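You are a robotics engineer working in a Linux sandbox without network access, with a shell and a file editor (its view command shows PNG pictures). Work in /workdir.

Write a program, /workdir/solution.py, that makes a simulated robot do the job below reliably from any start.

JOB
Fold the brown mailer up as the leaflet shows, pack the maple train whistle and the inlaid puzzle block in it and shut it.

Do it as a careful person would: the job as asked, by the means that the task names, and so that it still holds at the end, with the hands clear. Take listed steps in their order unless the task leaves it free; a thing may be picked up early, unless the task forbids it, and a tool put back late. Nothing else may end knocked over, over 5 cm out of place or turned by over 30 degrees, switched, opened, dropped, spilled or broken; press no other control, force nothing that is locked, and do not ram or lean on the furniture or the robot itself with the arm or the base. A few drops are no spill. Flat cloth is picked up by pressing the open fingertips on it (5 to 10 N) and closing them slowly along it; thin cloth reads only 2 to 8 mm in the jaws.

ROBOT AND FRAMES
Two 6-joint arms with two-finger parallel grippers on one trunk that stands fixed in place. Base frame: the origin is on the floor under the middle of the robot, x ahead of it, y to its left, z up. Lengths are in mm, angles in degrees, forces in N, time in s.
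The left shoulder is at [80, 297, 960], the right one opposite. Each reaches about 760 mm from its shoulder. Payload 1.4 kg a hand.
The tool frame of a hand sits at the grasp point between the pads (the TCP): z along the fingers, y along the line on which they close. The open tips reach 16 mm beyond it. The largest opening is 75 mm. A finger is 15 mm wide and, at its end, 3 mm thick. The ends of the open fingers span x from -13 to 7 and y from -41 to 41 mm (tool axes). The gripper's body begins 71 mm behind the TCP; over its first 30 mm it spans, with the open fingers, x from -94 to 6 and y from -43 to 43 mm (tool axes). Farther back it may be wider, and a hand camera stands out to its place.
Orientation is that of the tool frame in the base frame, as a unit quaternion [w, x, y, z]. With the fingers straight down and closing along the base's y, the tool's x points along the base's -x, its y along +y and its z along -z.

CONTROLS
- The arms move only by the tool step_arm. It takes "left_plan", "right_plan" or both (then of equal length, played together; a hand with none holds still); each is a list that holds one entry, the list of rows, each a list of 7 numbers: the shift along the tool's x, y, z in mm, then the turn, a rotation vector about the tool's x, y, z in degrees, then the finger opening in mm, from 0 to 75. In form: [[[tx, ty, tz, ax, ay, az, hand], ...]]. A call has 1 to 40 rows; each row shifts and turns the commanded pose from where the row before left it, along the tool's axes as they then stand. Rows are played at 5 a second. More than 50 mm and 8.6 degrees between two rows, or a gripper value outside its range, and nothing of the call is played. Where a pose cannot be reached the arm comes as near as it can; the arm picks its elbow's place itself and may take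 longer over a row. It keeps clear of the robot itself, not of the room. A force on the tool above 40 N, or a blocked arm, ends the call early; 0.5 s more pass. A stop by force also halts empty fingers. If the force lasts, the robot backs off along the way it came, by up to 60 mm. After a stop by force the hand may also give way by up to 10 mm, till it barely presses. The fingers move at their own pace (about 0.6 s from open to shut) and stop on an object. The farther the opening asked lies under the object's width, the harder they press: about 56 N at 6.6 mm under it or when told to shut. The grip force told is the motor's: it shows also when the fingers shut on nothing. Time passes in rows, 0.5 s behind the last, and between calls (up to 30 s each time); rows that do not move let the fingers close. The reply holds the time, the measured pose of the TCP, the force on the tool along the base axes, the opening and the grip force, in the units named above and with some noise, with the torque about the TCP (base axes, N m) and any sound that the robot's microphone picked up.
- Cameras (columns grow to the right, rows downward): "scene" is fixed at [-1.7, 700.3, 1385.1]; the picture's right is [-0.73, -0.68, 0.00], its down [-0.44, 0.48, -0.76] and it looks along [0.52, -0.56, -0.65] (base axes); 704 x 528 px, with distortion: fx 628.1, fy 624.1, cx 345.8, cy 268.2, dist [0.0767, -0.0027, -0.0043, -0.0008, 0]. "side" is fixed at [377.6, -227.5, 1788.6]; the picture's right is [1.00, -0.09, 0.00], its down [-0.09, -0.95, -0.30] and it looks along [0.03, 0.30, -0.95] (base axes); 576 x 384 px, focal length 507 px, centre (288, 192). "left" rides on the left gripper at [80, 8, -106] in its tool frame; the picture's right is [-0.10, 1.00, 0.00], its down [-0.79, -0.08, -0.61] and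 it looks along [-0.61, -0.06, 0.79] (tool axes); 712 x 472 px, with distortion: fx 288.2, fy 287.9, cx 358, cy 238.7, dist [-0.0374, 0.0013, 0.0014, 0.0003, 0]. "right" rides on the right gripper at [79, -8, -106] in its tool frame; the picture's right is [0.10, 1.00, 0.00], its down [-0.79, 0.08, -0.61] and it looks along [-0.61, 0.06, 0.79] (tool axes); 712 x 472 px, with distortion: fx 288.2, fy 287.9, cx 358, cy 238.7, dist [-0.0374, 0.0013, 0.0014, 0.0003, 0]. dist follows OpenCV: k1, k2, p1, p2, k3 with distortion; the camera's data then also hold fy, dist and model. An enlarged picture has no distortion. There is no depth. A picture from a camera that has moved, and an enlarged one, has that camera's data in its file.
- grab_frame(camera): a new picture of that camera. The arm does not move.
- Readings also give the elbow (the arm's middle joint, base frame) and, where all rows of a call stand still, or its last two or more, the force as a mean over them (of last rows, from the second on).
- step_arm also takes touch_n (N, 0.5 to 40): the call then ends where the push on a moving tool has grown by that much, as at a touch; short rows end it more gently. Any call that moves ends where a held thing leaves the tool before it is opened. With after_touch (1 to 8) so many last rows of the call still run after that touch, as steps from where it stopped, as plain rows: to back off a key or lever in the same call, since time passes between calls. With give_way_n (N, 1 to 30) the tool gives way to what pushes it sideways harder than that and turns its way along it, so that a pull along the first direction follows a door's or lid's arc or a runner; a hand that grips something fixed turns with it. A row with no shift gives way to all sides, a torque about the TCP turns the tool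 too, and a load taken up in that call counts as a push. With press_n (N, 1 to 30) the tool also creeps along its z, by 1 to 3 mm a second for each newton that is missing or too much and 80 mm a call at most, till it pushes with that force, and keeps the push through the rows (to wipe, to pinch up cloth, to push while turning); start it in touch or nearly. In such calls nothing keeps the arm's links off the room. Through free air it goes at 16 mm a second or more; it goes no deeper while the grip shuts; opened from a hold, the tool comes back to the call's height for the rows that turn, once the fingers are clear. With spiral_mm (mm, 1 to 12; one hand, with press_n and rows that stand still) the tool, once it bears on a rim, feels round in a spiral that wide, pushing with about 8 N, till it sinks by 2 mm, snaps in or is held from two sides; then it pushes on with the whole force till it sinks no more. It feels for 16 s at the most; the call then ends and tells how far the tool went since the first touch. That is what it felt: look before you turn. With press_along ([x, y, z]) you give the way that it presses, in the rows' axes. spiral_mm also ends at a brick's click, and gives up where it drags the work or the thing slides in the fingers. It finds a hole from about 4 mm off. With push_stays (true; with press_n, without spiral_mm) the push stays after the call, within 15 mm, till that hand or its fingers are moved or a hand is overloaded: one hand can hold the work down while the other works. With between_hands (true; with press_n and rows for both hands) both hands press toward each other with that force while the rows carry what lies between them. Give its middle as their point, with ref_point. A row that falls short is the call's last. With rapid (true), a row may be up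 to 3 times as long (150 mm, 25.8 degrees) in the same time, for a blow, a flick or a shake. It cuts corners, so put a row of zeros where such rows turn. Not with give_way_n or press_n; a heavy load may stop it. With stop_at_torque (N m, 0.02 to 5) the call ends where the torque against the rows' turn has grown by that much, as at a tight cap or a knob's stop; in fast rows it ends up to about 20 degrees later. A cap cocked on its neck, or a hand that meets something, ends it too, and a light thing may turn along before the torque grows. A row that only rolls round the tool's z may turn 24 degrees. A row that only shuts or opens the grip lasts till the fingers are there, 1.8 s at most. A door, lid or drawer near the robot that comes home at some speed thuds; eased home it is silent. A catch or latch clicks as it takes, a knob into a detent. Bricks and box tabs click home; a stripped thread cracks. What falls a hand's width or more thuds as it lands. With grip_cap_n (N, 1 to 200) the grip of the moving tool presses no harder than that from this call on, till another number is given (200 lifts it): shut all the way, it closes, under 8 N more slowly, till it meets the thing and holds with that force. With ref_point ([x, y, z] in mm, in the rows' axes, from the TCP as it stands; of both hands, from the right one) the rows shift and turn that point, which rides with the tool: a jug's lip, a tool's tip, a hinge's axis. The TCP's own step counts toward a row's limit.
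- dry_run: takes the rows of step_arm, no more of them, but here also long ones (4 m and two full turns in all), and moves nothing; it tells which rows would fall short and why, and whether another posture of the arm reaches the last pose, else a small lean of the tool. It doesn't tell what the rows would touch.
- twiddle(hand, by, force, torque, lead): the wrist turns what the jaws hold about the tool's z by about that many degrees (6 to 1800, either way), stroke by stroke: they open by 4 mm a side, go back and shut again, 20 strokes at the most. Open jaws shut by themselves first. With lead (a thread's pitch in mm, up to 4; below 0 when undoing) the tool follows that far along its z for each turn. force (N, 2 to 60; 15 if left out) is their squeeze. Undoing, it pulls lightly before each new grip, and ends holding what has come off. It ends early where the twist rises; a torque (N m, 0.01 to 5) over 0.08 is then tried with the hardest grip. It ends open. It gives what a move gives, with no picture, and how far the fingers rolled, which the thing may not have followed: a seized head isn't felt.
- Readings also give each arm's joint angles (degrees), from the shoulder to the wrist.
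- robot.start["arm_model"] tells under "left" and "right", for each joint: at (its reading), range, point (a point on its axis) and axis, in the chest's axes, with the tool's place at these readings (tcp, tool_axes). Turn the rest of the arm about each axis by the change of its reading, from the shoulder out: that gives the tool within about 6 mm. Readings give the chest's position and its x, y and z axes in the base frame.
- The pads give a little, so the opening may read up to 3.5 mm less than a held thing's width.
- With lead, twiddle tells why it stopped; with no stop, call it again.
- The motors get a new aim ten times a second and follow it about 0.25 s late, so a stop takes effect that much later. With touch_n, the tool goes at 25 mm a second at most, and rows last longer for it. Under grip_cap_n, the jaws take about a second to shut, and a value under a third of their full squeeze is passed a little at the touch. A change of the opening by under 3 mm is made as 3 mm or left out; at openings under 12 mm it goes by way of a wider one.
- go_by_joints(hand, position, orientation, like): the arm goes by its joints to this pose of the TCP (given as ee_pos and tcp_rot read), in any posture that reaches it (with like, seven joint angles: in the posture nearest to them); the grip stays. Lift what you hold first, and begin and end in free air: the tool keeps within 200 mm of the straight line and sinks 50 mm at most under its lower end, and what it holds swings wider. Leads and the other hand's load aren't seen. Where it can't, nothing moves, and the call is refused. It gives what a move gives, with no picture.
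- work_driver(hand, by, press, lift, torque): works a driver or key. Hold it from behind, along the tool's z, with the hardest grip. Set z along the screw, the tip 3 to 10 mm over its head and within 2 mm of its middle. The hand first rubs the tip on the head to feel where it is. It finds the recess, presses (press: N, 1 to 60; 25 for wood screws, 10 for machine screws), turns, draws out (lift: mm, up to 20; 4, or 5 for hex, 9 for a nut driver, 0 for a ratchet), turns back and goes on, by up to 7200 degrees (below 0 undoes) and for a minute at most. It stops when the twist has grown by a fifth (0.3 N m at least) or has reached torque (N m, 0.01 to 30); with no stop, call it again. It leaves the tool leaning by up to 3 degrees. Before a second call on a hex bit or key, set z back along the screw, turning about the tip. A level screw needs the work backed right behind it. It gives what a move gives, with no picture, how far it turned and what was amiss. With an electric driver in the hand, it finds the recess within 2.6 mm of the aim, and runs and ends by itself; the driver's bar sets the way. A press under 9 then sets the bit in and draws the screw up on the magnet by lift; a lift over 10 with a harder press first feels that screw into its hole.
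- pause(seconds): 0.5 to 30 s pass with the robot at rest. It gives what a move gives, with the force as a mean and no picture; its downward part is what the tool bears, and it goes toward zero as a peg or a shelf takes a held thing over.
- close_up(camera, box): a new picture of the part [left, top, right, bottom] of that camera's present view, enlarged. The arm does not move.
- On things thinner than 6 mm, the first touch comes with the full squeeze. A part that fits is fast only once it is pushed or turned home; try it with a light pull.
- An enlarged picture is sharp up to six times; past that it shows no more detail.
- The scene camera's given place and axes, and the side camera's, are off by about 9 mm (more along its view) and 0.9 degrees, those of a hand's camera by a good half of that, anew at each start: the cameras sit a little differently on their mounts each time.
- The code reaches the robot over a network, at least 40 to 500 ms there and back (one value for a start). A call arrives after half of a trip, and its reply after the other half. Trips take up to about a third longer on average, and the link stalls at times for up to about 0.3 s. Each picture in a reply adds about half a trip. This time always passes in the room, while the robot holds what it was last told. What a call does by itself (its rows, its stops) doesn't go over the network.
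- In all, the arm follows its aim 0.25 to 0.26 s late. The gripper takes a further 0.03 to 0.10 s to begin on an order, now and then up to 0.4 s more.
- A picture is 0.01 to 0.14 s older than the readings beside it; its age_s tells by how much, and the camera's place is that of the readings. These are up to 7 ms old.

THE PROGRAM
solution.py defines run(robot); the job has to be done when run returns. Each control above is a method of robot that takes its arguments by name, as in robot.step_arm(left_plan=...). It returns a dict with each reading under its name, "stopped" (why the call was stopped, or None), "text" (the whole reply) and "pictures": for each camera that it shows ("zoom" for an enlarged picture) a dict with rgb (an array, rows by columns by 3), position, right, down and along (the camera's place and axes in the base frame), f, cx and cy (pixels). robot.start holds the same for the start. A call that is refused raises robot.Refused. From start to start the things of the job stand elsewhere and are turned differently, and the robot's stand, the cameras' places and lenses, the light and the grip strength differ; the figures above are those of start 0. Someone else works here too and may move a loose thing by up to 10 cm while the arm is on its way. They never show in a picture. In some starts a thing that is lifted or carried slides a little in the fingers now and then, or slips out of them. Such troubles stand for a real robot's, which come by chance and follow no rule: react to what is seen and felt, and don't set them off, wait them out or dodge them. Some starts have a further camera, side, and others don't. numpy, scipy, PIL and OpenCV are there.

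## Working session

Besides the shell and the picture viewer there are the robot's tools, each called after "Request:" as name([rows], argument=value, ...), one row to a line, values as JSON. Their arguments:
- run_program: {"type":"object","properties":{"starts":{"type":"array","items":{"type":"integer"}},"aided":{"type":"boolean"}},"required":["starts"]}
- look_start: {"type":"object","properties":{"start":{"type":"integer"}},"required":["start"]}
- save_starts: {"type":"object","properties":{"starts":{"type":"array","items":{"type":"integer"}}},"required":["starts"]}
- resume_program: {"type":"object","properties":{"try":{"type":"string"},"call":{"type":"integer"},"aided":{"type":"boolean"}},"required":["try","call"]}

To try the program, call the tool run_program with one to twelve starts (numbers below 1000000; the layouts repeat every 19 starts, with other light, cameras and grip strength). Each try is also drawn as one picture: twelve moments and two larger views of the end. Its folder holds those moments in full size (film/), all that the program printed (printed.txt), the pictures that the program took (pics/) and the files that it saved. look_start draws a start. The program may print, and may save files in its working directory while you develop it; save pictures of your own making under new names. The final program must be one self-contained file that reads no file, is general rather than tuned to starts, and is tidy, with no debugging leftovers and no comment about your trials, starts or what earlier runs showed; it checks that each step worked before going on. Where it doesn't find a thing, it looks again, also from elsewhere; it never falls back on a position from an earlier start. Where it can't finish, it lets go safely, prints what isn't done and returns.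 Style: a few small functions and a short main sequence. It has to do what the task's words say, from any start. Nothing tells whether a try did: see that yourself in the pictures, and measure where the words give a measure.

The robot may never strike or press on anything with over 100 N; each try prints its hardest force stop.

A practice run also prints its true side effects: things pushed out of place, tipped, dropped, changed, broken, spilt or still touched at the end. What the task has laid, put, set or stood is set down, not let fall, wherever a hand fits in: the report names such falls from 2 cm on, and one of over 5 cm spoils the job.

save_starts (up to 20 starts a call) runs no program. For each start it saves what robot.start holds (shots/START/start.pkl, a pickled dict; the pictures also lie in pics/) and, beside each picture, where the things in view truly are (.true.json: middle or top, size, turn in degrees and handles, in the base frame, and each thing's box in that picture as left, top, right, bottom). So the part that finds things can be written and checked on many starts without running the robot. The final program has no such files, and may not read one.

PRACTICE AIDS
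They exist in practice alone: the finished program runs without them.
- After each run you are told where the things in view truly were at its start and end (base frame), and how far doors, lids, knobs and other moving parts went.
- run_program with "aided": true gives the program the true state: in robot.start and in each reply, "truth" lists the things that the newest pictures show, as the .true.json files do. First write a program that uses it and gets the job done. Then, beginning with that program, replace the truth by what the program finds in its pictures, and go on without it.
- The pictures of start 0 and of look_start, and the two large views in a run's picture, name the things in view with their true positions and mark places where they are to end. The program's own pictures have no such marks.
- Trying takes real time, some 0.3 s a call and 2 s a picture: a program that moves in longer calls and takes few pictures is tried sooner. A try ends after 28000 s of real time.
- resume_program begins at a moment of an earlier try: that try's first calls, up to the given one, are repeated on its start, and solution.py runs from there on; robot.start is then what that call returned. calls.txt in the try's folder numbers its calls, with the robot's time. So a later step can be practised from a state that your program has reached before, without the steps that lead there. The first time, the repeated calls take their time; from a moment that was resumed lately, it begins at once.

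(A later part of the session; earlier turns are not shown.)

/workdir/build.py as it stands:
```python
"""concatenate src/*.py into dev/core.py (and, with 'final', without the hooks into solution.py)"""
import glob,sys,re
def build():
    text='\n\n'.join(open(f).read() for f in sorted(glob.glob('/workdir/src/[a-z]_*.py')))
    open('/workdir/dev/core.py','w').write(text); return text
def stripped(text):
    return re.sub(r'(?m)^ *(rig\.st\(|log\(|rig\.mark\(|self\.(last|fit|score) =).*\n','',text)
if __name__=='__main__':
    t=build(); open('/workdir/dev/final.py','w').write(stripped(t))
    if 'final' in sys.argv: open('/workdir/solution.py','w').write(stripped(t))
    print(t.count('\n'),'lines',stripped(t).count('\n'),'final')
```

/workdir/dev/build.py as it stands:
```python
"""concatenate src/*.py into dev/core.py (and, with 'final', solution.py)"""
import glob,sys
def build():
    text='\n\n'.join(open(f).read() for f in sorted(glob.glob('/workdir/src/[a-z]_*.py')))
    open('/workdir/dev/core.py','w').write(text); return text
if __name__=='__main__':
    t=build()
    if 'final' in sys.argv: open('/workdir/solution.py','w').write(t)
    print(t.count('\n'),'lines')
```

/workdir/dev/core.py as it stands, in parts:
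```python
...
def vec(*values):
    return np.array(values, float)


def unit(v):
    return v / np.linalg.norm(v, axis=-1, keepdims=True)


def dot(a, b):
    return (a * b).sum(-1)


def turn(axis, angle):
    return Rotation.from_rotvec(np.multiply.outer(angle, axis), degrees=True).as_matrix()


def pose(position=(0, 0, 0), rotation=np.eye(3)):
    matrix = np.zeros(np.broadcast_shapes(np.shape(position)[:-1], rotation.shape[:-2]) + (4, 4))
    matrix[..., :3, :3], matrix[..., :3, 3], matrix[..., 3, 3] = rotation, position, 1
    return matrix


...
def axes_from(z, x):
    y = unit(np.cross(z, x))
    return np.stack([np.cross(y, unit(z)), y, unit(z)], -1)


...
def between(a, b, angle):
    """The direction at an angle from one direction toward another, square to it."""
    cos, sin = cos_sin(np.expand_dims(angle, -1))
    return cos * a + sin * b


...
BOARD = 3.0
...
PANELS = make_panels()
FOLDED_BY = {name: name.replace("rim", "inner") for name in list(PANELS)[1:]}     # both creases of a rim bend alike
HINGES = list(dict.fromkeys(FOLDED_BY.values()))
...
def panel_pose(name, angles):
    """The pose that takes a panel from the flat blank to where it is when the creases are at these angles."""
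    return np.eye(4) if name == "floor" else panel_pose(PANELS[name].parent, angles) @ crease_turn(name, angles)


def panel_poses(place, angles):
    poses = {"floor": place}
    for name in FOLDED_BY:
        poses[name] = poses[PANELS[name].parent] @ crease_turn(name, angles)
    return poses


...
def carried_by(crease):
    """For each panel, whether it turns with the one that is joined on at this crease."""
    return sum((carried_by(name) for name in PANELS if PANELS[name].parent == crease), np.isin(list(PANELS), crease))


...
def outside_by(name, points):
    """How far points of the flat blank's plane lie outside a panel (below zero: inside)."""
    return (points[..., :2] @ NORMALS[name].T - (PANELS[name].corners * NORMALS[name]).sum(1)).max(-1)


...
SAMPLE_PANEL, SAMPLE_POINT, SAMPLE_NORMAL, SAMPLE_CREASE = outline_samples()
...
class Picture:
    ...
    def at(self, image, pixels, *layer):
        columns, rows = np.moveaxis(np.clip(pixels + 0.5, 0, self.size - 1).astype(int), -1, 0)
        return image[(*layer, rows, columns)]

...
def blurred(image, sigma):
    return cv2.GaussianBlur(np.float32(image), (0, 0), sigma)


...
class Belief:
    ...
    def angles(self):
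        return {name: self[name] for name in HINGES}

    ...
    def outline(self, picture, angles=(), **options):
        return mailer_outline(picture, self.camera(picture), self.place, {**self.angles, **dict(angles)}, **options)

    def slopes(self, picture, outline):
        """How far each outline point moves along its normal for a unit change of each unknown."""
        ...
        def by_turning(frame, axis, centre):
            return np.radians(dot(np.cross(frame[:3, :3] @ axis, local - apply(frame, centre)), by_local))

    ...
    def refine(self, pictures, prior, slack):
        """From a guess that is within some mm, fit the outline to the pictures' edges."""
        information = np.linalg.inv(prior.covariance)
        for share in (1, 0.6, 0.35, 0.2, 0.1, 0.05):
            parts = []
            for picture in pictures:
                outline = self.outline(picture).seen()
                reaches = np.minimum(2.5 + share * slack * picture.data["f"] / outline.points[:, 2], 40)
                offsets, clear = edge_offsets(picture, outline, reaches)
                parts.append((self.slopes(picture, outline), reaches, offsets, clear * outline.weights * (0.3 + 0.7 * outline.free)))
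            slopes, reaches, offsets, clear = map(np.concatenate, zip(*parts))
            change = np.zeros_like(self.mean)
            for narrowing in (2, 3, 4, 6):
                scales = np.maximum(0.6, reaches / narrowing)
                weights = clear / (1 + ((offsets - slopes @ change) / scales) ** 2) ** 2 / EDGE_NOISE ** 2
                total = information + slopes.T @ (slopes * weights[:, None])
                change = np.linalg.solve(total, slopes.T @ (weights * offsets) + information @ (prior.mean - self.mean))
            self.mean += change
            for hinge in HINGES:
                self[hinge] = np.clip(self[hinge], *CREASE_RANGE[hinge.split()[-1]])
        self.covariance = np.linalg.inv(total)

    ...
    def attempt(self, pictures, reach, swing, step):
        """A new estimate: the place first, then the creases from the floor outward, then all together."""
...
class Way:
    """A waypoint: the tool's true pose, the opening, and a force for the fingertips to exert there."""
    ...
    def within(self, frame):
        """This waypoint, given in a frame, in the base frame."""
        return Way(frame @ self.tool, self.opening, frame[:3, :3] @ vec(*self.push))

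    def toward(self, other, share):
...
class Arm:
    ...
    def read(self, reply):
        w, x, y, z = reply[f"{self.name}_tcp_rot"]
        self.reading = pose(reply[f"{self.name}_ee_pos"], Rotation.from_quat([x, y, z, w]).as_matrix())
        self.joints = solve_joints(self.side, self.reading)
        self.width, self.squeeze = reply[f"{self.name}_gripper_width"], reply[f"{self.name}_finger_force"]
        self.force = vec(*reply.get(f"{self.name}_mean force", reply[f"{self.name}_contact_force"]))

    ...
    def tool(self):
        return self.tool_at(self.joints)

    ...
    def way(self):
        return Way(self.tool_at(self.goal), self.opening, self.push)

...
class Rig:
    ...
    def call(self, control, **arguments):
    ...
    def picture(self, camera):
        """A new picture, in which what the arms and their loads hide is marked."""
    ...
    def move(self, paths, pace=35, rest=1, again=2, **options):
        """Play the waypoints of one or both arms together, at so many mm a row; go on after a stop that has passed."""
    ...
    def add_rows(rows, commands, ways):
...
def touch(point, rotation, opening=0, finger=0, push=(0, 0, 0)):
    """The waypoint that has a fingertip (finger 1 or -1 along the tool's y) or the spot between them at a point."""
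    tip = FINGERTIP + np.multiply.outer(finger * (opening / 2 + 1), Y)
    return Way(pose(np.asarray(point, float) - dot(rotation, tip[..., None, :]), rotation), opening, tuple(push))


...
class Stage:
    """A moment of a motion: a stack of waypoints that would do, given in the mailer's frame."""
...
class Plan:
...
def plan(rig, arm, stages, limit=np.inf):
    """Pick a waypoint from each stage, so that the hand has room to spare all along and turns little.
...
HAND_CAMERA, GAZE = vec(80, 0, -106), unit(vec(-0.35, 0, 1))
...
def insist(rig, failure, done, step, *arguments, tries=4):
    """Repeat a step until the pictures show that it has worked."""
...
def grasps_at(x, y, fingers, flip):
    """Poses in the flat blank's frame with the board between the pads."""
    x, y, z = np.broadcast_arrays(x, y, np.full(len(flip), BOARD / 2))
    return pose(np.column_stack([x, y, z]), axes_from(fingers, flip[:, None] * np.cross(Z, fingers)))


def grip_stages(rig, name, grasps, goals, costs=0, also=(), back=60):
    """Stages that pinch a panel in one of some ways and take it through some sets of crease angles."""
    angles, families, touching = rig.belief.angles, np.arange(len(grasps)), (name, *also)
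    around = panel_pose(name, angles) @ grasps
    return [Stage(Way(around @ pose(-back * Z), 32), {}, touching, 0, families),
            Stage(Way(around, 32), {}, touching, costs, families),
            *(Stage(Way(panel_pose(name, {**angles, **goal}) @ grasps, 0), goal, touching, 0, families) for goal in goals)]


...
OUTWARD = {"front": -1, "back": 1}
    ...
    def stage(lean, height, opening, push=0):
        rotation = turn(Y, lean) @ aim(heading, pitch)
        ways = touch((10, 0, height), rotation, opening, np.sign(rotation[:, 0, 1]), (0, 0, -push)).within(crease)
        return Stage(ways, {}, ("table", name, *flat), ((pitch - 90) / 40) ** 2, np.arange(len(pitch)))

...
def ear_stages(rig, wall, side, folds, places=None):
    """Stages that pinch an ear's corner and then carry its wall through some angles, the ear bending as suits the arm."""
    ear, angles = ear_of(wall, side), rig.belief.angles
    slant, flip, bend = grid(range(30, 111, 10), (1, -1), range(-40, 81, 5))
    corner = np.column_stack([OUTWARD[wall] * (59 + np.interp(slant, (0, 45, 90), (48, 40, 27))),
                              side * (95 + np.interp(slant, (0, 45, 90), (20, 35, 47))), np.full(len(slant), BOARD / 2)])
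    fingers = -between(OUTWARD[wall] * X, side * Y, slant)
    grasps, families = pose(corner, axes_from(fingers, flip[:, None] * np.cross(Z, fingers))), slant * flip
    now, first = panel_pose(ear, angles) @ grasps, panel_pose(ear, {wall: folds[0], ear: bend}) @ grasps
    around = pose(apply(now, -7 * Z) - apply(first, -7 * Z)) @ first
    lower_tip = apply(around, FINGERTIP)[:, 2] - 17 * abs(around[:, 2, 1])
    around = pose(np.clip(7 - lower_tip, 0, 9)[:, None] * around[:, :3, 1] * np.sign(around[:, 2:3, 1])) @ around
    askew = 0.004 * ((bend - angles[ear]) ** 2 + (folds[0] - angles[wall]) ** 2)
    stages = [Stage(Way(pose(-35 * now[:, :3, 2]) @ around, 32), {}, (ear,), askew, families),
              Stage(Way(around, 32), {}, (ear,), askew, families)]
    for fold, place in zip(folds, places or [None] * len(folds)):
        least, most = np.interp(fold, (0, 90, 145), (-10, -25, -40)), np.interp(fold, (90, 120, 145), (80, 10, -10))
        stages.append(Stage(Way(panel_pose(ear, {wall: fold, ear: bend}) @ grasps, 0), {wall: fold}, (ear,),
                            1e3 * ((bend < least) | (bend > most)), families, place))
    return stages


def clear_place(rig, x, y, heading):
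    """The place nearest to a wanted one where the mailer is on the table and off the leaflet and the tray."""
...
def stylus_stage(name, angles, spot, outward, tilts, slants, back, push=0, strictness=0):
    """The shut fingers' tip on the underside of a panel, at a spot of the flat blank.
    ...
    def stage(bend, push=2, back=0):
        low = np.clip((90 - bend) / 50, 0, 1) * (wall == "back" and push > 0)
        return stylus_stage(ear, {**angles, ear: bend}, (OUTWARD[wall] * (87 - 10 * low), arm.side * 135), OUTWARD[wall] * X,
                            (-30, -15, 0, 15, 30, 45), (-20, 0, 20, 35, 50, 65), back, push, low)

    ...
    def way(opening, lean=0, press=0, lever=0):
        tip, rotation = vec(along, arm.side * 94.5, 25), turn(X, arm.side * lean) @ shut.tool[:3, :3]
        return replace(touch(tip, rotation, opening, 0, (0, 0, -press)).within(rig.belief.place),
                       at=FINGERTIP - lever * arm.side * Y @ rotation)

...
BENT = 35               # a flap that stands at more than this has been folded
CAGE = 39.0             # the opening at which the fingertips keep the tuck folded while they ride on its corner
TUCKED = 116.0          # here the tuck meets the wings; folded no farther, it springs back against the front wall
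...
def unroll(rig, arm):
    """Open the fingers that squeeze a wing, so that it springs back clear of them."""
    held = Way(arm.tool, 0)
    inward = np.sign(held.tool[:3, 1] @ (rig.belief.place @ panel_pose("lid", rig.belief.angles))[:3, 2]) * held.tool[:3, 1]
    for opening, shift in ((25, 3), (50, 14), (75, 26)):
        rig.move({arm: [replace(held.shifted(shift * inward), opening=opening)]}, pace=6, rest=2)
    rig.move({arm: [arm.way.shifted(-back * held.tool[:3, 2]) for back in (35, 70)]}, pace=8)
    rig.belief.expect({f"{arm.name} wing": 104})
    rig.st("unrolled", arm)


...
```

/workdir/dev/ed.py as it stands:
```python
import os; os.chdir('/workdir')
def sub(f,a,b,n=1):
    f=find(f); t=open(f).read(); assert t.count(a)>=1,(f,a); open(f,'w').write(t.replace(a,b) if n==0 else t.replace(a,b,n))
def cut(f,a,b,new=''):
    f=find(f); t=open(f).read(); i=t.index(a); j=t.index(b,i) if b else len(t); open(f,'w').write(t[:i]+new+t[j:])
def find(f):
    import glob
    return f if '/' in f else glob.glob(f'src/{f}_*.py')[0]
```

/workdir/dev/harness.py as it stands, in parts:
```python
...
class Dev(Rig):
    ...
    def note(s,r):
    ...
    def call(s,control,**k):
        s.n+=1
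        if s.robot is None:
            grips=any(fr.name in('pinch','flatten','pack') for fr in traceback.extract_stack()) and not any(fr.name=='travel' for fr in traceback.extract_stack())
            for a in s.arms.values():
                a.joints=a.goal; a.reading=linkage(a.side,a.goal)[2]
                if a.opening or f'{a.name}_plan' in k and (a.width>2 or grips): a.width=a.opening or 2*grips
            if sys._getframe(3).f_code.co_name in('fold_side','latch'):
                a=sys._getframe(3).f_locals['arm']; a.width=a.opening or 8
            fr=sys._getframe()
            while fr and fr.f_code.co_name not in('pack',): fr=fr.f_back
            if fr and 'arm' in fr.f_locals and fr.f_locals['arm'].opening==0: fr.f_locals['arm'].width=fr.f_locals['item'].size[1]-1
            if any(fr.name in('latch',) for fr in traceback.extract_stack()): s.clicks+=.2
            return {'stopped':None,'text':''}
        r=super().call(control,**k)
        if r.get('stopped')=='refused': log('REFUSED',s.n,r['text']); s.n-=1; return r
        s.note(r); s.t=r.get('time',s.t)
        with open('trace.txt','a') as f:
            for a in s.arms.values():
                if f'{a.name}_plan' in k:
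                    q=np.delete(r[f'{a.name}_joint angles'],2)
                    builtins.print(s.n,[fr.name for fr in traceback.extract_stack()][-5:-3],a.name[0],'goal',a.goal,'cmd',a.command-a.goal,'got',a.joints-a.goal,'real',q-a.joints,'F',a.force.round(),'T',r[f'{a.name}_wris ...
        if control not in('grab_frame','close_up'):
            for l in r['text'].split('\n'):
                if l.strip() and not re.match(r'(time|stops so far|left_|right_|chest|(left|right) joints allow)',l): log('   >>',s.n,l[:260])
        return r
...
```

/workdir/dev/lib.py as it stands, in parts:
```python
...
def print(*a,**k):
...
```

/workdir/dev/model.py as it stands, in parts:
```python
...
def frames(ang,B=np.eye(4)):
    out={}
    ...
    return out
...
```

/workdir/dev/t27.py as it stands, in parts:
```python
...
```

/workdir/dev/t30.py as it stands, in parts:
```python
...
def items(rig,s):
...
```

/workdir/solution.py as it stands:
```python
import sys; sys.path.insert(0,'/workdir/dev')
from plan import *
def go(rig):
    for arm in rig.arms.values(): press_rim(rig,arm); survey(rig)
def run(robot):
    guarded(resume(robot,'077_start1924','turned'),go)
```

```bash
cd /workdir; mv build.py dev/build.py; cd dev; python3 build.py; python3 -c "import final"; awk 'length>120' final.py | wc -l; awk 'length>120 {print FNR": "$0}' final.py; grep -n -E '\blog\(|\.st\(|mark' final.py
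```

```text
1997 lines 1958 final
45
145:     axes = np.broadcast_arrays(-side * Z, across, across, across, side * between(Z, forward, hand - 90), -side * fingers)
289:     """Points along all panels' borders: (panel's number, point, outward normal, number of the crease it lies on or 0)."""
295:                 joined = [k for k, other in enumerate(PANELS) if outside_by(other, point + normal) < 0.3 and other != name]
345:         return np.array([blurred(cv2.dilate(np.clip((across[k] - 1.5 * across[k - 4]) * 30 - 0.2, 0, 1), np.ones((3, 3))), 1.3)
416:     folded = np.stack(np.broadcast_arrays(180, *map(angles.get, FOLDED_BY.values())), -1)[..., SAMPLE_CREASE[index]] > 40
432:     inside, outside, far_inside, far_outside = (picture.at(picture.brown, pixels + step * normals) for step in (-2.5, 4, -7, 9))
433:     colours = np.where(free, inside - 0.3 - 0.7 * outside + 0.4 * (far_inside - far_outside - 1), inside + 0.5 * outside - 1.5)
543:         slopes[:, self.slots["place"]] = np.column_stack([by_local @ back[:3, :2], by_turning(back @ self.place, Z, 0 * Z)])
546:             slopes[:, self.slots[FOLDED_BY[name]][0]] += moved * by_turning(panel, PANELS[name].axis, PANELS[name].hinge)
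558:                 parts.append((self.slopes(picture, outline), reaches, offsets, clear * outline.weights * (0.3 + 0.7 * outline.free)))
640:             doubtful = loose = [hinge for hinge, poor in zip(HINGES, found < 0.3 * seen - 2) if hinge in doubtful or poor and hinge in loose]
764:         """The readings between which the joints are free; a joint whose reading is off meets a stop that much sooner."""
842:             guess, found, seen = max((guess, found, seen), self.belief.attempt(pictures, 112, 32, 8), key=lambda each: each[1])
878:                 self.add_rows(rows, commands, {arm: start.toward(end, step / count) for arm, (start, end) in spans.items()})
883:             reply = self.call("step_arm", **{f"{arm.name}_plan": [rows[arm][first:first + 40]] for arm in rows}, **options)
908:         """Correct the commands until the fingertips read where they are bound; the joints stick, so it grows less strict."""
1050:         shifts = [up * Z + aside for up in (50, 110, 190, 280) for aside in (0, 70 * away, -60 * tool[:3, 2], -70 * X, 140 * home)]
1103:     return Way(pose(target - dot(rotation, (HAND_CAMERA + np.multiply.outer(distance, GAZE))[..., None, :]), rotation), 75)
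1190:     """Learn an arm's errors from pictures of the flat blank, taken in varied postures; tells whether enough showed it."""
1237:             *(Stage(Way(panel_pose(name, {**angles, **goal}) @ grasps, 0), goal, touching, 0, families) for goal in goals)]
1283:     """Pinch the lid itself, reaching across its unfolded wing; at each of some places the hand has to get off it again."""
1287:     found = plan(rig, arm, [ready, around, held, *(replace(stage, place=place) for place in places for stage in (held, ready))], limit)
1315:     return plan(rig, arm, [stage(-3.5, 15, 75), stage(-3.5, 3, 75, 17), stage(-3.5, 3, span, 17), stage(-1.5, 3, span, 18),
1330:     """Stages that pinch an ear's corner and then carry its wall through some angles, the ear bending as suits the arm."""
1334:                               side * (95 + np.interp(slant, (0, 45, 90), (20, 35, 47))), np.full(len(slant), BOARD / 2)])
1378:     stops = [rig.belief["place"]] + [clear_place(rig, *stop) for stop in np.linspace(rig.belief["place"], target, 7)[1:]]
1387:     found, wall = min(choices, key=lambda choice: choice[0].cost - 10 * len(choice[0].ways) + 18 * (choice[1] == "front"))
1417:     rig.move({arm: [replace(way, push=(0, 0, -1.5)) for way, fold in zip(ways, folds) if fold > rest + 22][::-1] or ways[-1:]},
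1505:     return Stage(ways.within(panel_pose(name, angles)), angles, (name,), (proud[:, 0] / 10) ** 2 + strictness * (beyond / 10) ** 2)
1509:     """Sweep an ear in. A back ear is pushed low at first, or its wall would tip over and its edge catch on the side flap."""
1514:         return stylus_stage(ear, {**angles, ear: bend}, (OUTWARD[wall] * (87 - 10 * low), arm.side * 135), OUTWARD[wall] * X,
1554:     """The shut fingers lift a side flap and bend it over; opening, they then roll it down round the ears and squeeze it.
1599:     """Have the other hand hold the mailer in a good place, with the lid's wing and the back ear out of a side flap's way."""
1613:     held, pivot = holder.way, rig.belief.place @ pose((0, -side * (100 if rig.belief[f"{holder.name} outer"] > 60 else 150), 0))
1623:     """Squeeze a rolled-down wall and bear on it ever more off-centre, which drives the inner wall's tabs into their slots."""
1664:         ways = touch(vec(0, arm.side * 92, height) + 3 * rotation[:, :, 0], rotation, 50, 0, -press * vec(0, 0.18 * arm.side, 1))
1668:     return plan(rig, arm, [stage(85, 0), stage(64, 0), *(stage(63, press) for press in (5, 10, 15, 21, 12, 0)), stage(90, 0)])
1685:         insist(rig, f"the {arm.name} side wall has not clicked home", lambda: rig.clicks >= clicks, fold_side, arm, clicks, tries=6)
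1703:         tools = pose(centre + np.outer(rise, Z), turn(Z, heading) @ turn(X, lean) @ turn(Y, tip) @ turn(Z, flip)) @ grasps
1704:         costs = ((lean - favoured) / 6) ** 2 + ((pitch - 90) / 30) ** 2 + (tip / 7) ** 2 + 1e3 * (opening > width + 10) * abs(tip)
1710:     laying = [stage(vec(item.spot, arm.side * (60 - item.size[0] / 2), BOARD + item.size[2] / 2), 90, away * np.arange(2, 26, 2),
1843:     inward = np.sign(held.tool[:3, 1] @ (rig.belief.place @ panel_pose("lid", rig.belief.angles))[:3, 2]) * held.tool[:3, 1]
1861:         return stylus_stage("back", rig.belief.angles, (104, arm.side * 15), arm.side * Y, (10, 20, 30, 40), (25, 35, 45, 55), back)
1885:         return stage(lid, lag, CAGE, radius * between(X, Z, TUCKED) + 2 * between(-Z, X, TUCKED), 1, 2, np.interp(lid, (0, 40), (7.5, 9.5)))
1926:         insist(rig, f"the lid's {name} does not stay bent", lambda: rig.belief[name] > BENT, steadied, arm, bend, name, farthest, tries=7)
334:        red, green, blue = np.log(blurred(rgb, 0.8) + 4).transpose(2, 0, 1)
343:        down, right = np.gradient(blurred(np.log(np.maximum(self.tan, 0) + 25), 0.9))
691:    return 3 * np.log(picture.bright + 20) + np.minimum(picture.warmth, 0.2)
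815:        """A new picture, in which what the arms and their loads hide is marked."""
```

```bash
cd /workdir/dev; python3 - <<'EOF'
from ed import *
sub('b','''    axes = np.broadcast_arrays(-side * Z, across, across, across, side * between(Z, forward, hand - 90), -side * fingers)
''','''    upright = between(Z, forward, hand - 90)
    axes = np.broadcast_arrays(-side * Z, across, across, across, side * upright, -side * fingers)
''')
sub('c','''"""Points along all panels' borders: (panel's number, point, outward normal, number of the crease it lies on or 0)."""''',
 '''"""Points along all panels' borders: panel's number, point, outward normal, number of its crease or 0."""''')
sub('c','''                joined = [k for k, other in enumerate(PANELS) if outside_by(other, point + normal) < 0.3 and other != name]
''','''                joined = [k for k, other in enumerate(PANELS)
                          if other != name and outside_by(other, point + normal) < 0.3]
''')
sub('d','''        return np.array([blurred(cv2.dilate(np.clip((across[k] - 1.5 * across[k - 4]) * 30 - 0.2, 0, 1), np.ones((3, 3))), 1.3)
                         for k in range(8)])
''','''        clear = [np.clip((across[k] - 1.5 * across[k - 4]) * 30 - 0.2, 0, 1) for k in range(8)]
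        return np.array([blurred(cv2.dilate(each, np.ones((3, 3))), 1.3) for each in clear])
''')
sub('d','''    folded = np.stack(np.broadcast_arrays(180, *map(angles.get, FOLDED_BY.values())), -1)[..., SAMPLE_CREASE[index]] > 40
    seen = (abs(dot(z, unit(points))) > 0.12) & folded & ((SAMPLE_CREASE[index] == 0) | ~inner_face)
''','''    folds, crease = np.stack(np.broadcast_arrays(180, *map(angles.get, FOLDED_BY.values())), -1), SAMPLE_CREASE[index]
    seen = (abs(dot(z, unit(points))) > 0.12) & (folds[..., crease] > 40) & ((crease == 0) | ~inner_face)
''')
sub('d','''    inside, outside, far_inside, far_outside = (picture.at(picture.brown, pixels + step * normals) for step in (-2.5, 4, -7, 9))
    colours = np.where(free, inside - 0.3 - 0.7 * outside + 0.4 * (far_inside - far_outside - 1), inside + 0.5 * outside - 1.5)
''','''    inside, outside, deep, far = (picture.at(picture.brown, pixels + step * normals) for step in (-2.5, 4, -7, 9))
    colours = np.where(free, inside - 0.3 - 0.7 * outside + 0.4 * (deep - far - 1), inside + 0.5 * outside - 1.5)
''')
sub('d','''        slopes[:, self.slots["place"]] = np.column_stack([by_local @ back[:3, :2], by_turning(back @ self.place, Z, 0 * Z)])
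        for name, panel in list(panel_poses(back @ self.place, self.angles).items())[1:]:
            moved = carried_by(name)[SAMPLE_PANEL[outline.index]]
            slopes[:, self.slots[FOLDED_BY[name]][0]] += moved * by_turning(panel, PANELS[name].axis, PANELS[name].hinge)
''','''        frames = panel_poses(back @ self.place, self.angles)
        slopes[:, self.slots["place"]] = np.c_[by_local @ back[:3, :2], by_turning(frames["floor"], Z, 0 * Z)]
        for name, hinge in FOLDED_BY.items():
            moved, panel = carried_by(name)[SAMPLE_PANEL[outline.index]], PANELS[name]
            slopes[:, self.slots[hinge][0]] += moved * by_turning(frames[name], panel.axis, panel.hinge)
''')
sub('d','''                parts.append((self.slopes(picture, outline), reaches, offsets, clear * outline.weights * (0.3 + 0.7 * outline.free)))
''','''                trust = clear * outline.weights * (0.3 + 0.7 * outline.free)
                parts.append((self.slopes(picture, outline), reaches, offsets, trust))
''')
sub('d','''            slopes, reaches, offsets, clear = map(np.concatenate, zip(*parts))''','''            slopes, reaches, offsets, trust = map(np.concatenate, zip(*parts))''')
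sub('d','''weights = clear / (1 +''','''weights = trust / (1 +''')
sub('d','''            doubtful = loose = [hinge for hinge, poor in zip(HINGES, found < 0.3 * seen - 2) if hinge in doubtful or poor and hinge in loose]
''','''            doubtful = loose = [hinge for hinge, poor in zip(HINGES, found < 0.3 * seen - 2)
                                if hinge in doubtful or poor and hinge in loose]
''')
sub('e','''"""The readings between which the joints are free; a joint whose reading is off meets a stop that much sooner."""''',
 '''"""The readings between which the joints are free; one whose reading is off meets a stop that much sooner."""''')
sub('e','''            guess, found, seen = max((guess, found, seen), self.belief.attempt(pictures, 112, 32, 8), key=lambda each: each[1])
''','''            wider = self.belief.attempt(pictures, 112, 32, 8)
            guess, found, seen = max((guess, found, seen), wider, key=lambda each: each[1])
''')
sub('e','''                self.add_rows(rows, commands, {arm: start.toward(end, step / count) for arm, (start, end) in spans.items()})
''','''                ways = {arm: start.toward(end, step / count) for arm, (start, end) in spans.items()}
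                self.add_rows(rows, commands, ways)
''')
sub('e','''            reply = self.call("step_arm", **{f"{arm.name}_plan": [rows[arm][first:first + 40]] for arm in rows}, **options)
''','''            plans = {f"{arm.name}_plan": [rows[arm][first:first + 40]] for arm in rows}
            reply = self.call("step_arm", **plans, **options)
''')
sub('e','''"""Correct the commands until the fingertips read where they are bound; the joints stick, so it grows less strict."""''',
 '''"""Correct the commands till the fingertips read where they are bound; less strictly as the joints stick."""''')
sub('f','''        shifts = [up * Z + aside for up in (50, 110, 190, 280) for aside in (0, 70 * away, -60 * tool[:3, 2], -70 * X, 140 * home)]
''','''        shifts = [up * Z + aside for up in (50, 110, 190, 280)
                  for aside in (0, 70 * away, -60 * tool[:3, 2], -70 * X, 140 * home)]
''')
sub('f','''    return Way(pose(target - dot(rotation, (HAND_CAMERA + np.multiply.outer(distance, GAZE))[..., None, :]), rotation), 75)
''','''    seen = HAND_CAMERA + np.multiply.outer(distance, GAZE)
    return Way(pose(target - dot(rotation, seen[..., None, :]), rotation), 75)
''')
sub('f','''"""Learn an arm's errors from pictures of the flat blank, taken in varied postures; tells whether enough showed it."""''',
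 '''"""Learn an arm's errors from pictures of the flat blank in varied postures; tells whether enough showed it."""''')
sub('f','''    return [Stage(Way(around @ pose(-back * Z), 32), {}, touching, 0, families),
            Stage(Way(around, 32), {}, touching, costs, families),
            *(Stage(Way(panel_pose(name, {**angles, **goal}) @ grasps, 0), goal, touching, 0, families) for goal in goals)]
''','''    held = [Stage(Way(panel_pose(name, {**angles, **goal}) @ grasps, 0), goal, touching, 0, families) for goal in goals]
    return [Stage(Way(around @ pose(-back * Z), 32), {}, touching, 0, families),
            Stage(Way(around, 32), {}, touching, costs, families), *held]
''')
sub('f','''"""Pinch the lid itself, reaching across its unfolded wing; at each of some places the hand has to get off it again."""''',
 '''"""Pinch the lid itself, across its unfolded wing; at each of some places the hand has to get off it again."""''')
sub('f','''    found = plan(rig, arm, [ready, around, held, *(replace(stage, place=place) for place in places for stage in (held, ready))], limit)
''','''    later = [replace(stage, place=place) for place in places for stage in (held, ready)]
    found = plan(rig, arm, [ready, around, held, *later], limit)
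''')
sub('g','''    return plan(rig, arm, [stage(-3.5, 15, 75), stage(-3.5, 3, 75, 17), stage(-3.5, 3, span, 17), stage(-1.5, 3, span, 18),
                           stage(12, 3, width, 18), stage(52, 3, width - 3, 12), stage(52, 15, 75), stage(20, 60, 75)])
''','''    return plan(rig, arm, [stage(-3.5, 15, 75), stage(-3.5, 3, 75, 17), stage(-3.5, 3, span, 17),
                           stage(-1.5, 3, span, 18), stage(12, 3, width, 18), stage(52, 3, width - 3, 12),
                           stage(52, 15, 75), stage(20, 60, 75)])
''')
sub('g','''"""Stages that pinch an ear's corner and then carry its wall through some angles, the ear bending as suits the arm."""''',
 '''"""Stages that pinch an ear's corner and carry its wall through some angles, the ear bending as suits the arm."""''')
sub('g','''    corner = np.column_stack([OUTWARD[wall] * (59 + np.interp(slant, (0, 45, 90), (48, 40, 27))),
                              side * (95 + np.interp(slant, (0, 45, 90), (20, 35, 47))), np.full(len(slant), BOARD / 2)])
    fingers = -between(OUTWARD[wall] * X, side * Y, slant)
    grasps, families = pose(corner, axes_from(fingers, flip[:, None] * np.cross(Z, fingers))), slant * flip
''','''    x, y = (np.interp(slant, (0, 45, 90), each) for each in ((107, 99, 86), (115, 130, 142)))
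    grasps = grasps_at(OUTWARD[wall] * x, side * y, -between(OUTWARD[wall] * X, side * Y, slant), flip)
    families = slant * flip
''')
sub('g','''    stops = [rig.belief["place"]] + [clear_place(rig, *stop) for stop in np.linspace(rig.belief["place"], target, 7)[1:]]
''','''    start = rig.belief["place"]
    stops = [start] + [clear_place(rig, *stop) for stop in np.linspace(start, target, 7)[1:]]
''')
sub('g','''    found, wall = min(choices, key=lambda choice: choice[0].cost - 10 * len(choice[0].ways) + 18 * (choice[1] == "front"))
''','''    found, wall = min(choices, key=lambda each: each[0].cost - 10 * len(each[0].ways) + 18 * (each[1] == "front"))
''')
sub('g','''    rig.move({arm: [replace(way, push=(0, 0, -1.5)) for way, fold in zip(ways, folds) if fold > rest + 22][::-1] or ways[-1:]},
             pace=12)
''','''    easing = [replace(way, push=(0, 0, -1.5)) for way, fold in zip(ways, folds) if fold > rest + 22]
    rig.move({arm: easing[::-1] or ways[-1:]}, pace=12)
''')
sub('h','''    return Stage(ways.within(panel_pose(name, angles)), angles, (name,), (proud[:, 0] / 10) ** 2 + strictness * (beyond / 10) ** 2)
''','''    costs = (proud[:, 0] / 10) ** 2 + strictness * (beyond / 10) ** 2
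    return Stage(ways.within(panel_pose(name, angles)), angles, (name,), costs)
''')
sub('h','''"""Sweep an ear in. A back ear is pushed low at first, or its wall would tip over and its edge catch on the side flap."""''',
 '''"""Sweep an ear in; a back ear low at first, or its wall would tip over and its edge catch on the side flap."""''')
sub('h','''        return stylus_stage(ear, {**angles, ear: bend}, (OUTWARD[wall] * (87 - 10 * low), arm.side * 135), OUTWARD[wall] * X,
                            (-30, -15, 0, 15, 30, 45), (-20, 0, 20, 35, 50, 65), back, push, low)
''','''        spot = OUTWARD[wall] * (87 - 10 * low), arm.side * 135
        return stylus_stage(ear, {**angles, ear: bend}, spot, OUTWARD[wall] * X, (-30, -15, 0, 15, 30, 45),
                            (-20, 0, 20, 35, 50, 65), back, push, low)
''')
sub('h','''"""The shut fingers lift a side flap and bend it over; opening, they then roll it down round the ears and squeeze it.''',
 '''"""The shut fingers lift a side flap and bend it over; opening, they roll it down round the ears and squeeze it.''')
sub('h','''"""Have the other hand hold the mailer in a good place, with the lid's wing and the back ear out of a side flap's way."""''',
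 '''"""Have the other hand hold the mailer in a good place, with the wing and the back ear out of a side's way."""''')
sub('h','''    held, pivot = holder.way, rig.belief.place @ pose((0, -side * (100 if rig.belief[f"{holder.name} outer"] > 60 else 150), 0))
''','''    far_edge = 100 if rig.belief[f"{holder.name} outer"] > 60 else 150
    held, pivot = holder.way, rig.belief.place @ pose(-side * far_edge * Y)
''')
sub('h','''"""Squeeze a rolled-down wall and bear on it ever more off-centre, which drives the inner wall's tabs into their slots."""''',
 '''"""Squeeze a rolled-down wall and bear on it ever more off-centre, which drives its tabs into their slots."""''')
sub('h','''        ways = touch(vec(0, arm.side * 92, height) + 3 * rotation[:, :, 0], rotation, 50, 0, -press * vec(0, 0.18 * arm.side, 1))
''','''        tips = vec(0, arm.side * 92, height) + 3 * rotation[:, :, 0]
        ways = touch(tips, rotation, 50, 0, -press * vec(0, 0.18 * arm.side, 1))
''')
sub('h','''    return plan(rig, arm, [stage(85, 0), stage(64, 0), *(stage(63, press) for press in (5, 10, 15, 21, 12, 0)), stage(90, 0)])
''','''    pressing = [stage(63, press) for press in (5, 10, 15, 21, 12, 0)]
    return plan(rig, arm, [stage(85, 0), stage(64, 0), *pressing, stage(90, 0)])
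''')
sub('h','''        insist(rig, f"the {arm.name} side wall has not clicked home", lambda: rig.clicks >= clicks, fold_side, arm, clicks, tries=6)
''','''        insist(rig, f"the {arm.name} side wall has not clicked home", lambda: rig.clicks >= clicks,
               fold_side, arm, clicks, tries=6)
''')
sub('i','''        tools = pose(centre + np.outer(rise, Z), turn(Z, heading) @ turn(X, lean) @ turn(Y, tip) @ turn(Z, flip)) @ grasps
        costs = ((lean - favoured) / 6) ** 2 + ((pitch - 90) / 30) ** 2 + (tip / 7) ** 2 + 1e3 * (opening > width + 10) * abs(tip)
''','''        rotation = turn(Z, heading) @ turn(X, lean) @ turn(Y, tip) @ turn(Z, flip)
        tools = pose(centre + np.outer(rise, Z), rotation) @ grasps
        costs = ((lean - favoured) / 6) ** 2 + ((pitch - 90) / 30) ** 2 + (tip / 7) ** 2
        costs += 1e3 * (opening > width + 10) * abs(tip)
''')
sub('i','''    laying = [stage(vec(item.spot, arm.side * (60 - item.size[0] / 2), BOARD + item.size[2] / 2), 90, away * np.arange(2, 26, 2),
                    away * 11, up, width + 5, ("table", "floor")) for up in (80, 0)]
''','''    bed = vec(item.spot, arm.side * (60 - item.size[0] / 2), BOARD + item.size[2] / 2)
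    laying = [stage(bed, 90, away * np.arange(2, 26, 2), away * 11, up, width + 5, ("table", "floor"))
              for up in (80, 0)]
''')
sub('j','''    held = Way(arm.tool, 0)
    inward = np.sign(held.tool[:3, 1] @ (rig.belief.place @ panel_pose("lid", rig.belief.angles))[:3, 2]) * held.tool[:3, 1]
''','''    held, lid = Way(arm.tool, 0), rig.belief.place @ panel_pose("lid", rig.belief.angles)
    inward = np.sign(held.tool[:3, 1] @ lid[:3, 2]) * held.tool[:3, 1]
''')
sub('j','''        return stylus_stage("back", rig.belief.angles, (104, arm.side * 15), arm.side * Y, (10, 20, 30, 40), (25, 35, 45, 55), back)
''','''        return stylus_stage("back", rig.belief.angles, (104, arm.side * 15), arm.side * Y, (10, 20, 30, 40),
                            (25, 35, 45, 55), back)
''')
sub('j','''        return stage(lid, lag, CAGE, radius * between(X, Z, TUCKED) + 2 * between(-Z, X, TUCKED), 1, 2, np.interp(lid, (0, 40), (7.5, 9.5)))
''','''        tip = radius * between(X, Z, TUCKED) + 2 * between(-Z, X, TUCKED)
        return stage(lid, lag, CAGE, tip, 1, 2, np.interp(lid, (0, 40), (7.5, 9.5)))
''')
sub('j','''        insist(rig, f"the lid's {name} does not stay bent", lambda: rig.belief[name] > BENT, steadied, arm, bend, name, farthest, tries=7)
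''','''        insist(rig, f"the lid's {name} does not stay bent", lambda: rig.belief[name] > BENT,
               steadied, arm, bend, name, farthest, tries=7)
''')
EOF
python3 build.py; awk 'length>120 {print FNR": "$0}' final.py
cat > lint.py <<'EOF'
import ast,re,builtins,sys,collections
t=open('/workdir/dev/final.py').read(); tree=ast.parse(t)
names=collections.Counter(n.id for n in ast.walk(tree) if isinstance(n,ast.Name) and isinstance(n.ctx,ast.Load)); attrs=collections.Counter(n.attr for n in ast.walk(tree) if isinstance(n,ast.Attribute) and isinstance(n.ctx,ast.Load))
defined=set(dir(builtins))
for n in ast.walk(tree):
    if isinstance(n,(ast.FunctionDef,ast.ClassDef)):
        defined.add(n.name)
        if not names[n.name] and not attrs[n.name] and not n.name.startswith('__'): print('unused def',n.name)
    if isinstance(n,ast.Name) and isinstance(n.ctx,ast.Store):
        defined.add(n.id)
        if not names[n.id] and not attrs[n.id] and n.id!='_': print('unused name',n.id,n.lineno)
    if isinstance(n,ast.Attribute) and isinstance(n.ctx,ast.Store) and not attrs[n.attr]: print('unused attr',n.attr,n.lineno)
    if isinstance(n,ast.arg): defined.add(n.arg)
    if isinstance(n,ast.ExceptHandler) and n.name: defined.add(n.name)
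    if isinstance(n,ast.alias):
        k=n.asname or n.name; defined.add(k)
        if not names[k]: print('unused import',k)
    if isinstance(n,ast.FunctionDef):
        used={m.id for m in ast.walk(n) if isinstance(m,ast.Name) and isinstance(m.ctx,ast.Load)}
        for m in ast.walk(n):
            k=m.id if isinstance(m,ast.Name) and isinstance(m.ctx,ast.Store) else m.arg if isinstance(m,ast.arg) else None
            if k and k not in used and k not in('_','self'): print('unused local',n.name,k)
print('undefined',set(names)-defined)
EOF
python3 lint.py; (python3 t27.py 3 & python3 t27.py 12; wait); grep -h -E '!!|UNFIN|MARK shut' /tmp/dry/{3,12}/log.txt | head
```

```text
2021 lines 1982 final
unused local seek score
unused local seek score
unused attr squeeze 754
undefined set()
12 50 s 420 calls
3 51 s 421 calls
!! reach 80 (-3, 9, 'left', [-20.0, 67.0, 64.0, 90.0, 69.0, 93.0])
!! reach 82 (-3, 0, 'left', [-20.0, 67.0, 64.0, 90.0, 69.0, 93.0])
!! reach 84 (-3, 0, 'left', [-24.0, 66.0, 62.0, 90.0, 56.0, 27.0])
MARK shut_lid 421 t=0  09:30
!! reach 84 (-4, 0, 'left', [-25.0, 67.0, 61.0, 91.0, 56.0, 26.0])
MARK shut_lid 420 t=0  09:30
```

```bash
cd /workdir/dev; python3 - <<'EOF'
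from ed import *
sub('e','''        self.width, self.squeeze = reply[f"{self.name}_gripper_width"], reply[f"{self.name}_finger_force"]
''','''        self.width = reply[f"{self.name}_gripper_width"]
''')
sub('dev/harness.py','''        s.note(r); s.t=r.get('time',s.t)
''','''        s.note(r); s.t=r.get('time',s.t)
        for a in s.arms.values(): a.squeeze=r.get(f'{a.name}_finger_force',0)
''')
EOF
python3 build.py final; python3 lint.py
```

```text
2021 lines 1982 final
unused local seek score
unused local seek score
undefined set()
```

Request:
run_program(starts=[3800,3805])

```text
start 3800: the program ran to its end; ended at 2365 s after 672 calls; force stops 0; side effects: none; picture: runs/079_start3800/film.png
truly, at the start (base frame, mm): brown mailer middle [315.0, 253.0, 741.0], turned -114.0 degrees; maple train whistle middle [444.0, -148.0, 752.0], turned -48.0 degrees; brown mailer inside top [318.0, 252.0, 743.0], turned -114.0 degrees; inlaid puzzle block middle [512.0, -93.0, 752.0], turned -55.0 degrees; brown mailer right outer wall middle [262.0, 137.0, 741.0], turned to -0.0 degrees (shut 90.0, open 0.0); brown mailer right wall top middle [248.0, 107.0, 741.0], turned to 0.0 degrees (shut 90.0, open 0.0); brown mailer right front ear middle [185.0, 179.0, 741.0], turned to -0.0 degrees (shut 90.0, open 0.0); brown mailer right back ear middle [344.0, 107.0, 741.0], turned to 0.0 degrees (shut 90.0, open 0.0); brown mailer right inner wall middle [235.0, 77.0, 741.0], turned to 0.0 degrees (shut 90.0, open 0.0); brown mailer front wall middle [234.0, 290.0, 741.0], turned to 0.0 degrees (shut 90.0, open 0.0); brown mailer back wall middle [395.0, 217.0, 741.0], turned to -0.0 degrees (shut 90.0, open 0.0); brown mailer right lid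 wing middle [431.0, 81.0, 741.0], turned to 0.0 degrees (shut 90.0, open 0.0); brown mailer lid middle [474.0, 181.0, 741.0], turned to -0.0 degrees (shut 90.0, open 0.0); brown mailer left outer wall middle [367.0, 370.0, 741.0], turned to -0.0 degrees (shut 90.0, open 0.0); brown mailer left front ear middle [285.0, 399.0, 741.0], turned to -0.0 degrees (shut 90.0, open 0.0); brown mailer left back ear middle [444.0, 327.0, 741.0], turned to 0.0 degrees (shut 90.0, open 0.0)
truly, at the end (base frame, mm): brown mailer middle [386.0, 100.0, 741.0], turned -87.0 degrees; maple train whistle middle [421.0, 97.0, 751.0], turned -85.0 degrees; inlaid puzzle block middle [370.0, 70.0, 751.0], turned -85.0 degrees; brown mailer left wall top middle [381.0, 195.0, 801.0], turned to 89.8 degrees (shut 90.0, open 0.0); brown mailer left front ear middle [348.0, 193.0, 770.0], turned to 89.5 degrees (shut 90.0, open 0.0); brown mailer left outer wall middle [381.0, 199.0, 771.0], turned to 89.5 degrees (shut 90.0, open 0.0); brown mailer left inner wall middle [381.0, 192.0, 772.0], turned to 89.5 degrees (shut 90.0, open 0.0); brown mailer left lid wing middle [382.0, 182.0, 777.0], turned to 103.2 degrees (shut 90.0, open 0.0); brown mailer left back ear middle [413.0, 197.0, 769.0], turned to 89.5 degrees (shut 90.0, open 0.0); brown mailer front wall middle [327.0, 97.0, 771.0], turned to 89.2 degrees (shut 90.0, open 0.0)
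truly, parts that move: brown mailer right outer wall turns from 90 (shut) to 0 (open) degrees: -0 at the start, -0.1 to 90.5 on the way, 89.5 at the end; brown mailer right wall top turns from 90 (shut) to 0 (open) degrees: 0 at the start, 0 to 89.3 on the way, 88.7 at the end; brown mailer right front ear turns from 90 (shut) to 0 (open) degrees: -0 at the start, -3.7 to 159.3 on the way, 89.6 at the end; brown mailer right back ear turns from 90 (shut) to 0 (open) degrees: 0 at the start, -26.8 to 151.7 on the way, 89.5 at the end; brown mailer right inner wall turns from 90 (shut) to 0 (open) degrees: 0 at the start, 0 to 109 on the way, 90.6 at the end; brown mailer front wall turns from 90 (shut) to 0 (open) degrees: 0 at the start, -1.3 to 137.2 on the way, 89.2 at the end; brown mailer back wall turns from 90 (shut) to 0 (open) degrees: -0 at the start, -0 to 147.1 on the way, 91.2 at the end; brown mailer right lid wing turns from 90 (shut) to 0 (open) degrees: 0 at the start, -3.2 to 172 on the way, 103.2 at the end
The mailer is folded, packed and shut.

start 3805: the program ran to its end; ended at 2499 s after 760 calls; force stops 0; side effects: none; picture: runs/079_start3805/film.png
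truly, at the start (base frame, mm): brown mailer middle [389.0, 175.0, 741.0], turned -127.0 degrees; maple train whistle middle [487.0, -255.0, 752.0], turned -12.0 degrees; brown mailer inside top [392.0, 173.0, 743.0], turned -127.0 degrees; inlaid puzzle block middle [510.0, -171.0, 752.0], turned -19.0 degrees; brown mailer right front ear middle [246.0, 131.0, 741.0], turned to -0.0 degrees (shut 90.0, open 0.0); brown mailer front wall middle [319.0, 228.0, 741.0], turned to 0.0 degrees (shut 90.0, open 0.0); brown mailer right outer wall middle [312.0, 73.0, 741.0], turned to -0.0 degrees (shut 90.0, open 0.0); brown mailer right wall top middle [292.0, 47.0, 741.0], turned to 0.0 degrees (shut 90.0, open 0.0); brown mailer right inner wall middle [272.0, 21.0, 741.0], turned to 0.0 degrees (shut 90.0, open 0.0); brown mailer right back ear middle [385.0, 26.0, 741.0], turned to 0.0 degrees (shut 90.0, open 0.0); brown mailer back wall middle [460.0, 122.0, 741.0], turned to -0.0 degrees (shut 90.0, open 0.0); brown mailer left front ear middle [392.0, 324.0, 741.0], turned to -0.0 degrees (shut 90.0, open 0.0); brown mailer left outer wall middle [466.0, 277.0, 741.0], turned to -0.0 degrees (shut 90.0, open 0.0); brown mailer left wall top middle [486.0, 303.0, 741.0], turned to 0.0 degrees (shut 90.0, open 0.0); brown mailer left back ear middle [532.0, 219.0, 741.0], turned to 0.0 degrees (shut 90.0, open 0.0); brown mailer right lid wing middle [464.0, -18.0, 741.0], turned to 0.0 degrees (shut 90.0, open 0.0)
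truly, at the end (base frame, mm): brown mailer middle [372.0, 73.0, 741.0], turned -98.0 degrees; maple train whistle middle [408.0, 68.0, 751.0], turned 80.0 degrees; brown mailer inside top [376.0, 73.0, 743.0], turned -98.0 degrees; inlaid puzzle block middle [351.0, 51.0, 751.0], turned 82.0 degrees; brown mailer left wall top middle [386.0, 168.0, 801.0], turned to 88.3 degrees (shut 90.0, open 0.0); brown mailer left front ear middle [353.0, 172.0, 770.0], turned to 89.5 degrees (shut 90.0, open 0.0); brown mailer left outer wall middle [386.0, 171.0, 771.0], turned to 89.5 degrees (shut 90.0, open 0.0); brown mailer left inner wall middle [385.0, 164.0, 772.0], turned to 91.0 degrees (shut 90.0, open 0.0); brown mailer left lid wing middle [384.0, 155.0, 777.0], turned to 103.1 degrees (shut 90.0, open 0.0); brown mailer left back ear middle [418.0, 163.0, 769.0], turned to 89.5 degrees (shut 90.0, open 0.0); order tray middle [499.0, -212.0, 746.0], turned -15.0 degrees; brown mailer front wall middle [313.0, 82.0, 771.0], turned to 89.4 degrees (shut 90.0, open 0.0)
truly, parts that move: brown mailer right front ear turns from 90 (shut) to 0 (open) degrees: -0 at the start, -2.5 to 162.1 on the way, 89.5 at the end; brown mailer front wall turns from 90 (shut) to 0 (open) degrees: 0 at the start, -1.4 to 136.4 on the way, 89.4 at the end; brown mailer right outer wall turns from 90 (shut) to 0 (open) degrees: -0 at the start, -1.2 to 90.5 on the way, 89.5 at the end; brown mailer right wall top turns from 90 (shut) to 0 (open) degrees: 0 at the start, 0 to 94 on the way, 91.8 at the end; brown mailer right inner wall turns from 90 (shut) to 0 (open) degrees: 0 at the start, 0 to 109.6 on the way, 87.5 at the end; brown mailer right back ear turns from 90 (shut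) to 0 (open) degrees: 0 at the start, -27.8 to 145.2 on the way, 89.5 at the end; brown mailer back wall turns from 90 (shut) to 0 (open) degrees: -0 at the start, -0.2 to 147.9 on the way, 91 at the end; brown mailer left front ear turns from 90 (shut) to 0 (open) degrees: -0 at the start, -34.9 to 159.8 on the way, 89.5 at the end
The mailer is folded, packed and shut.
```

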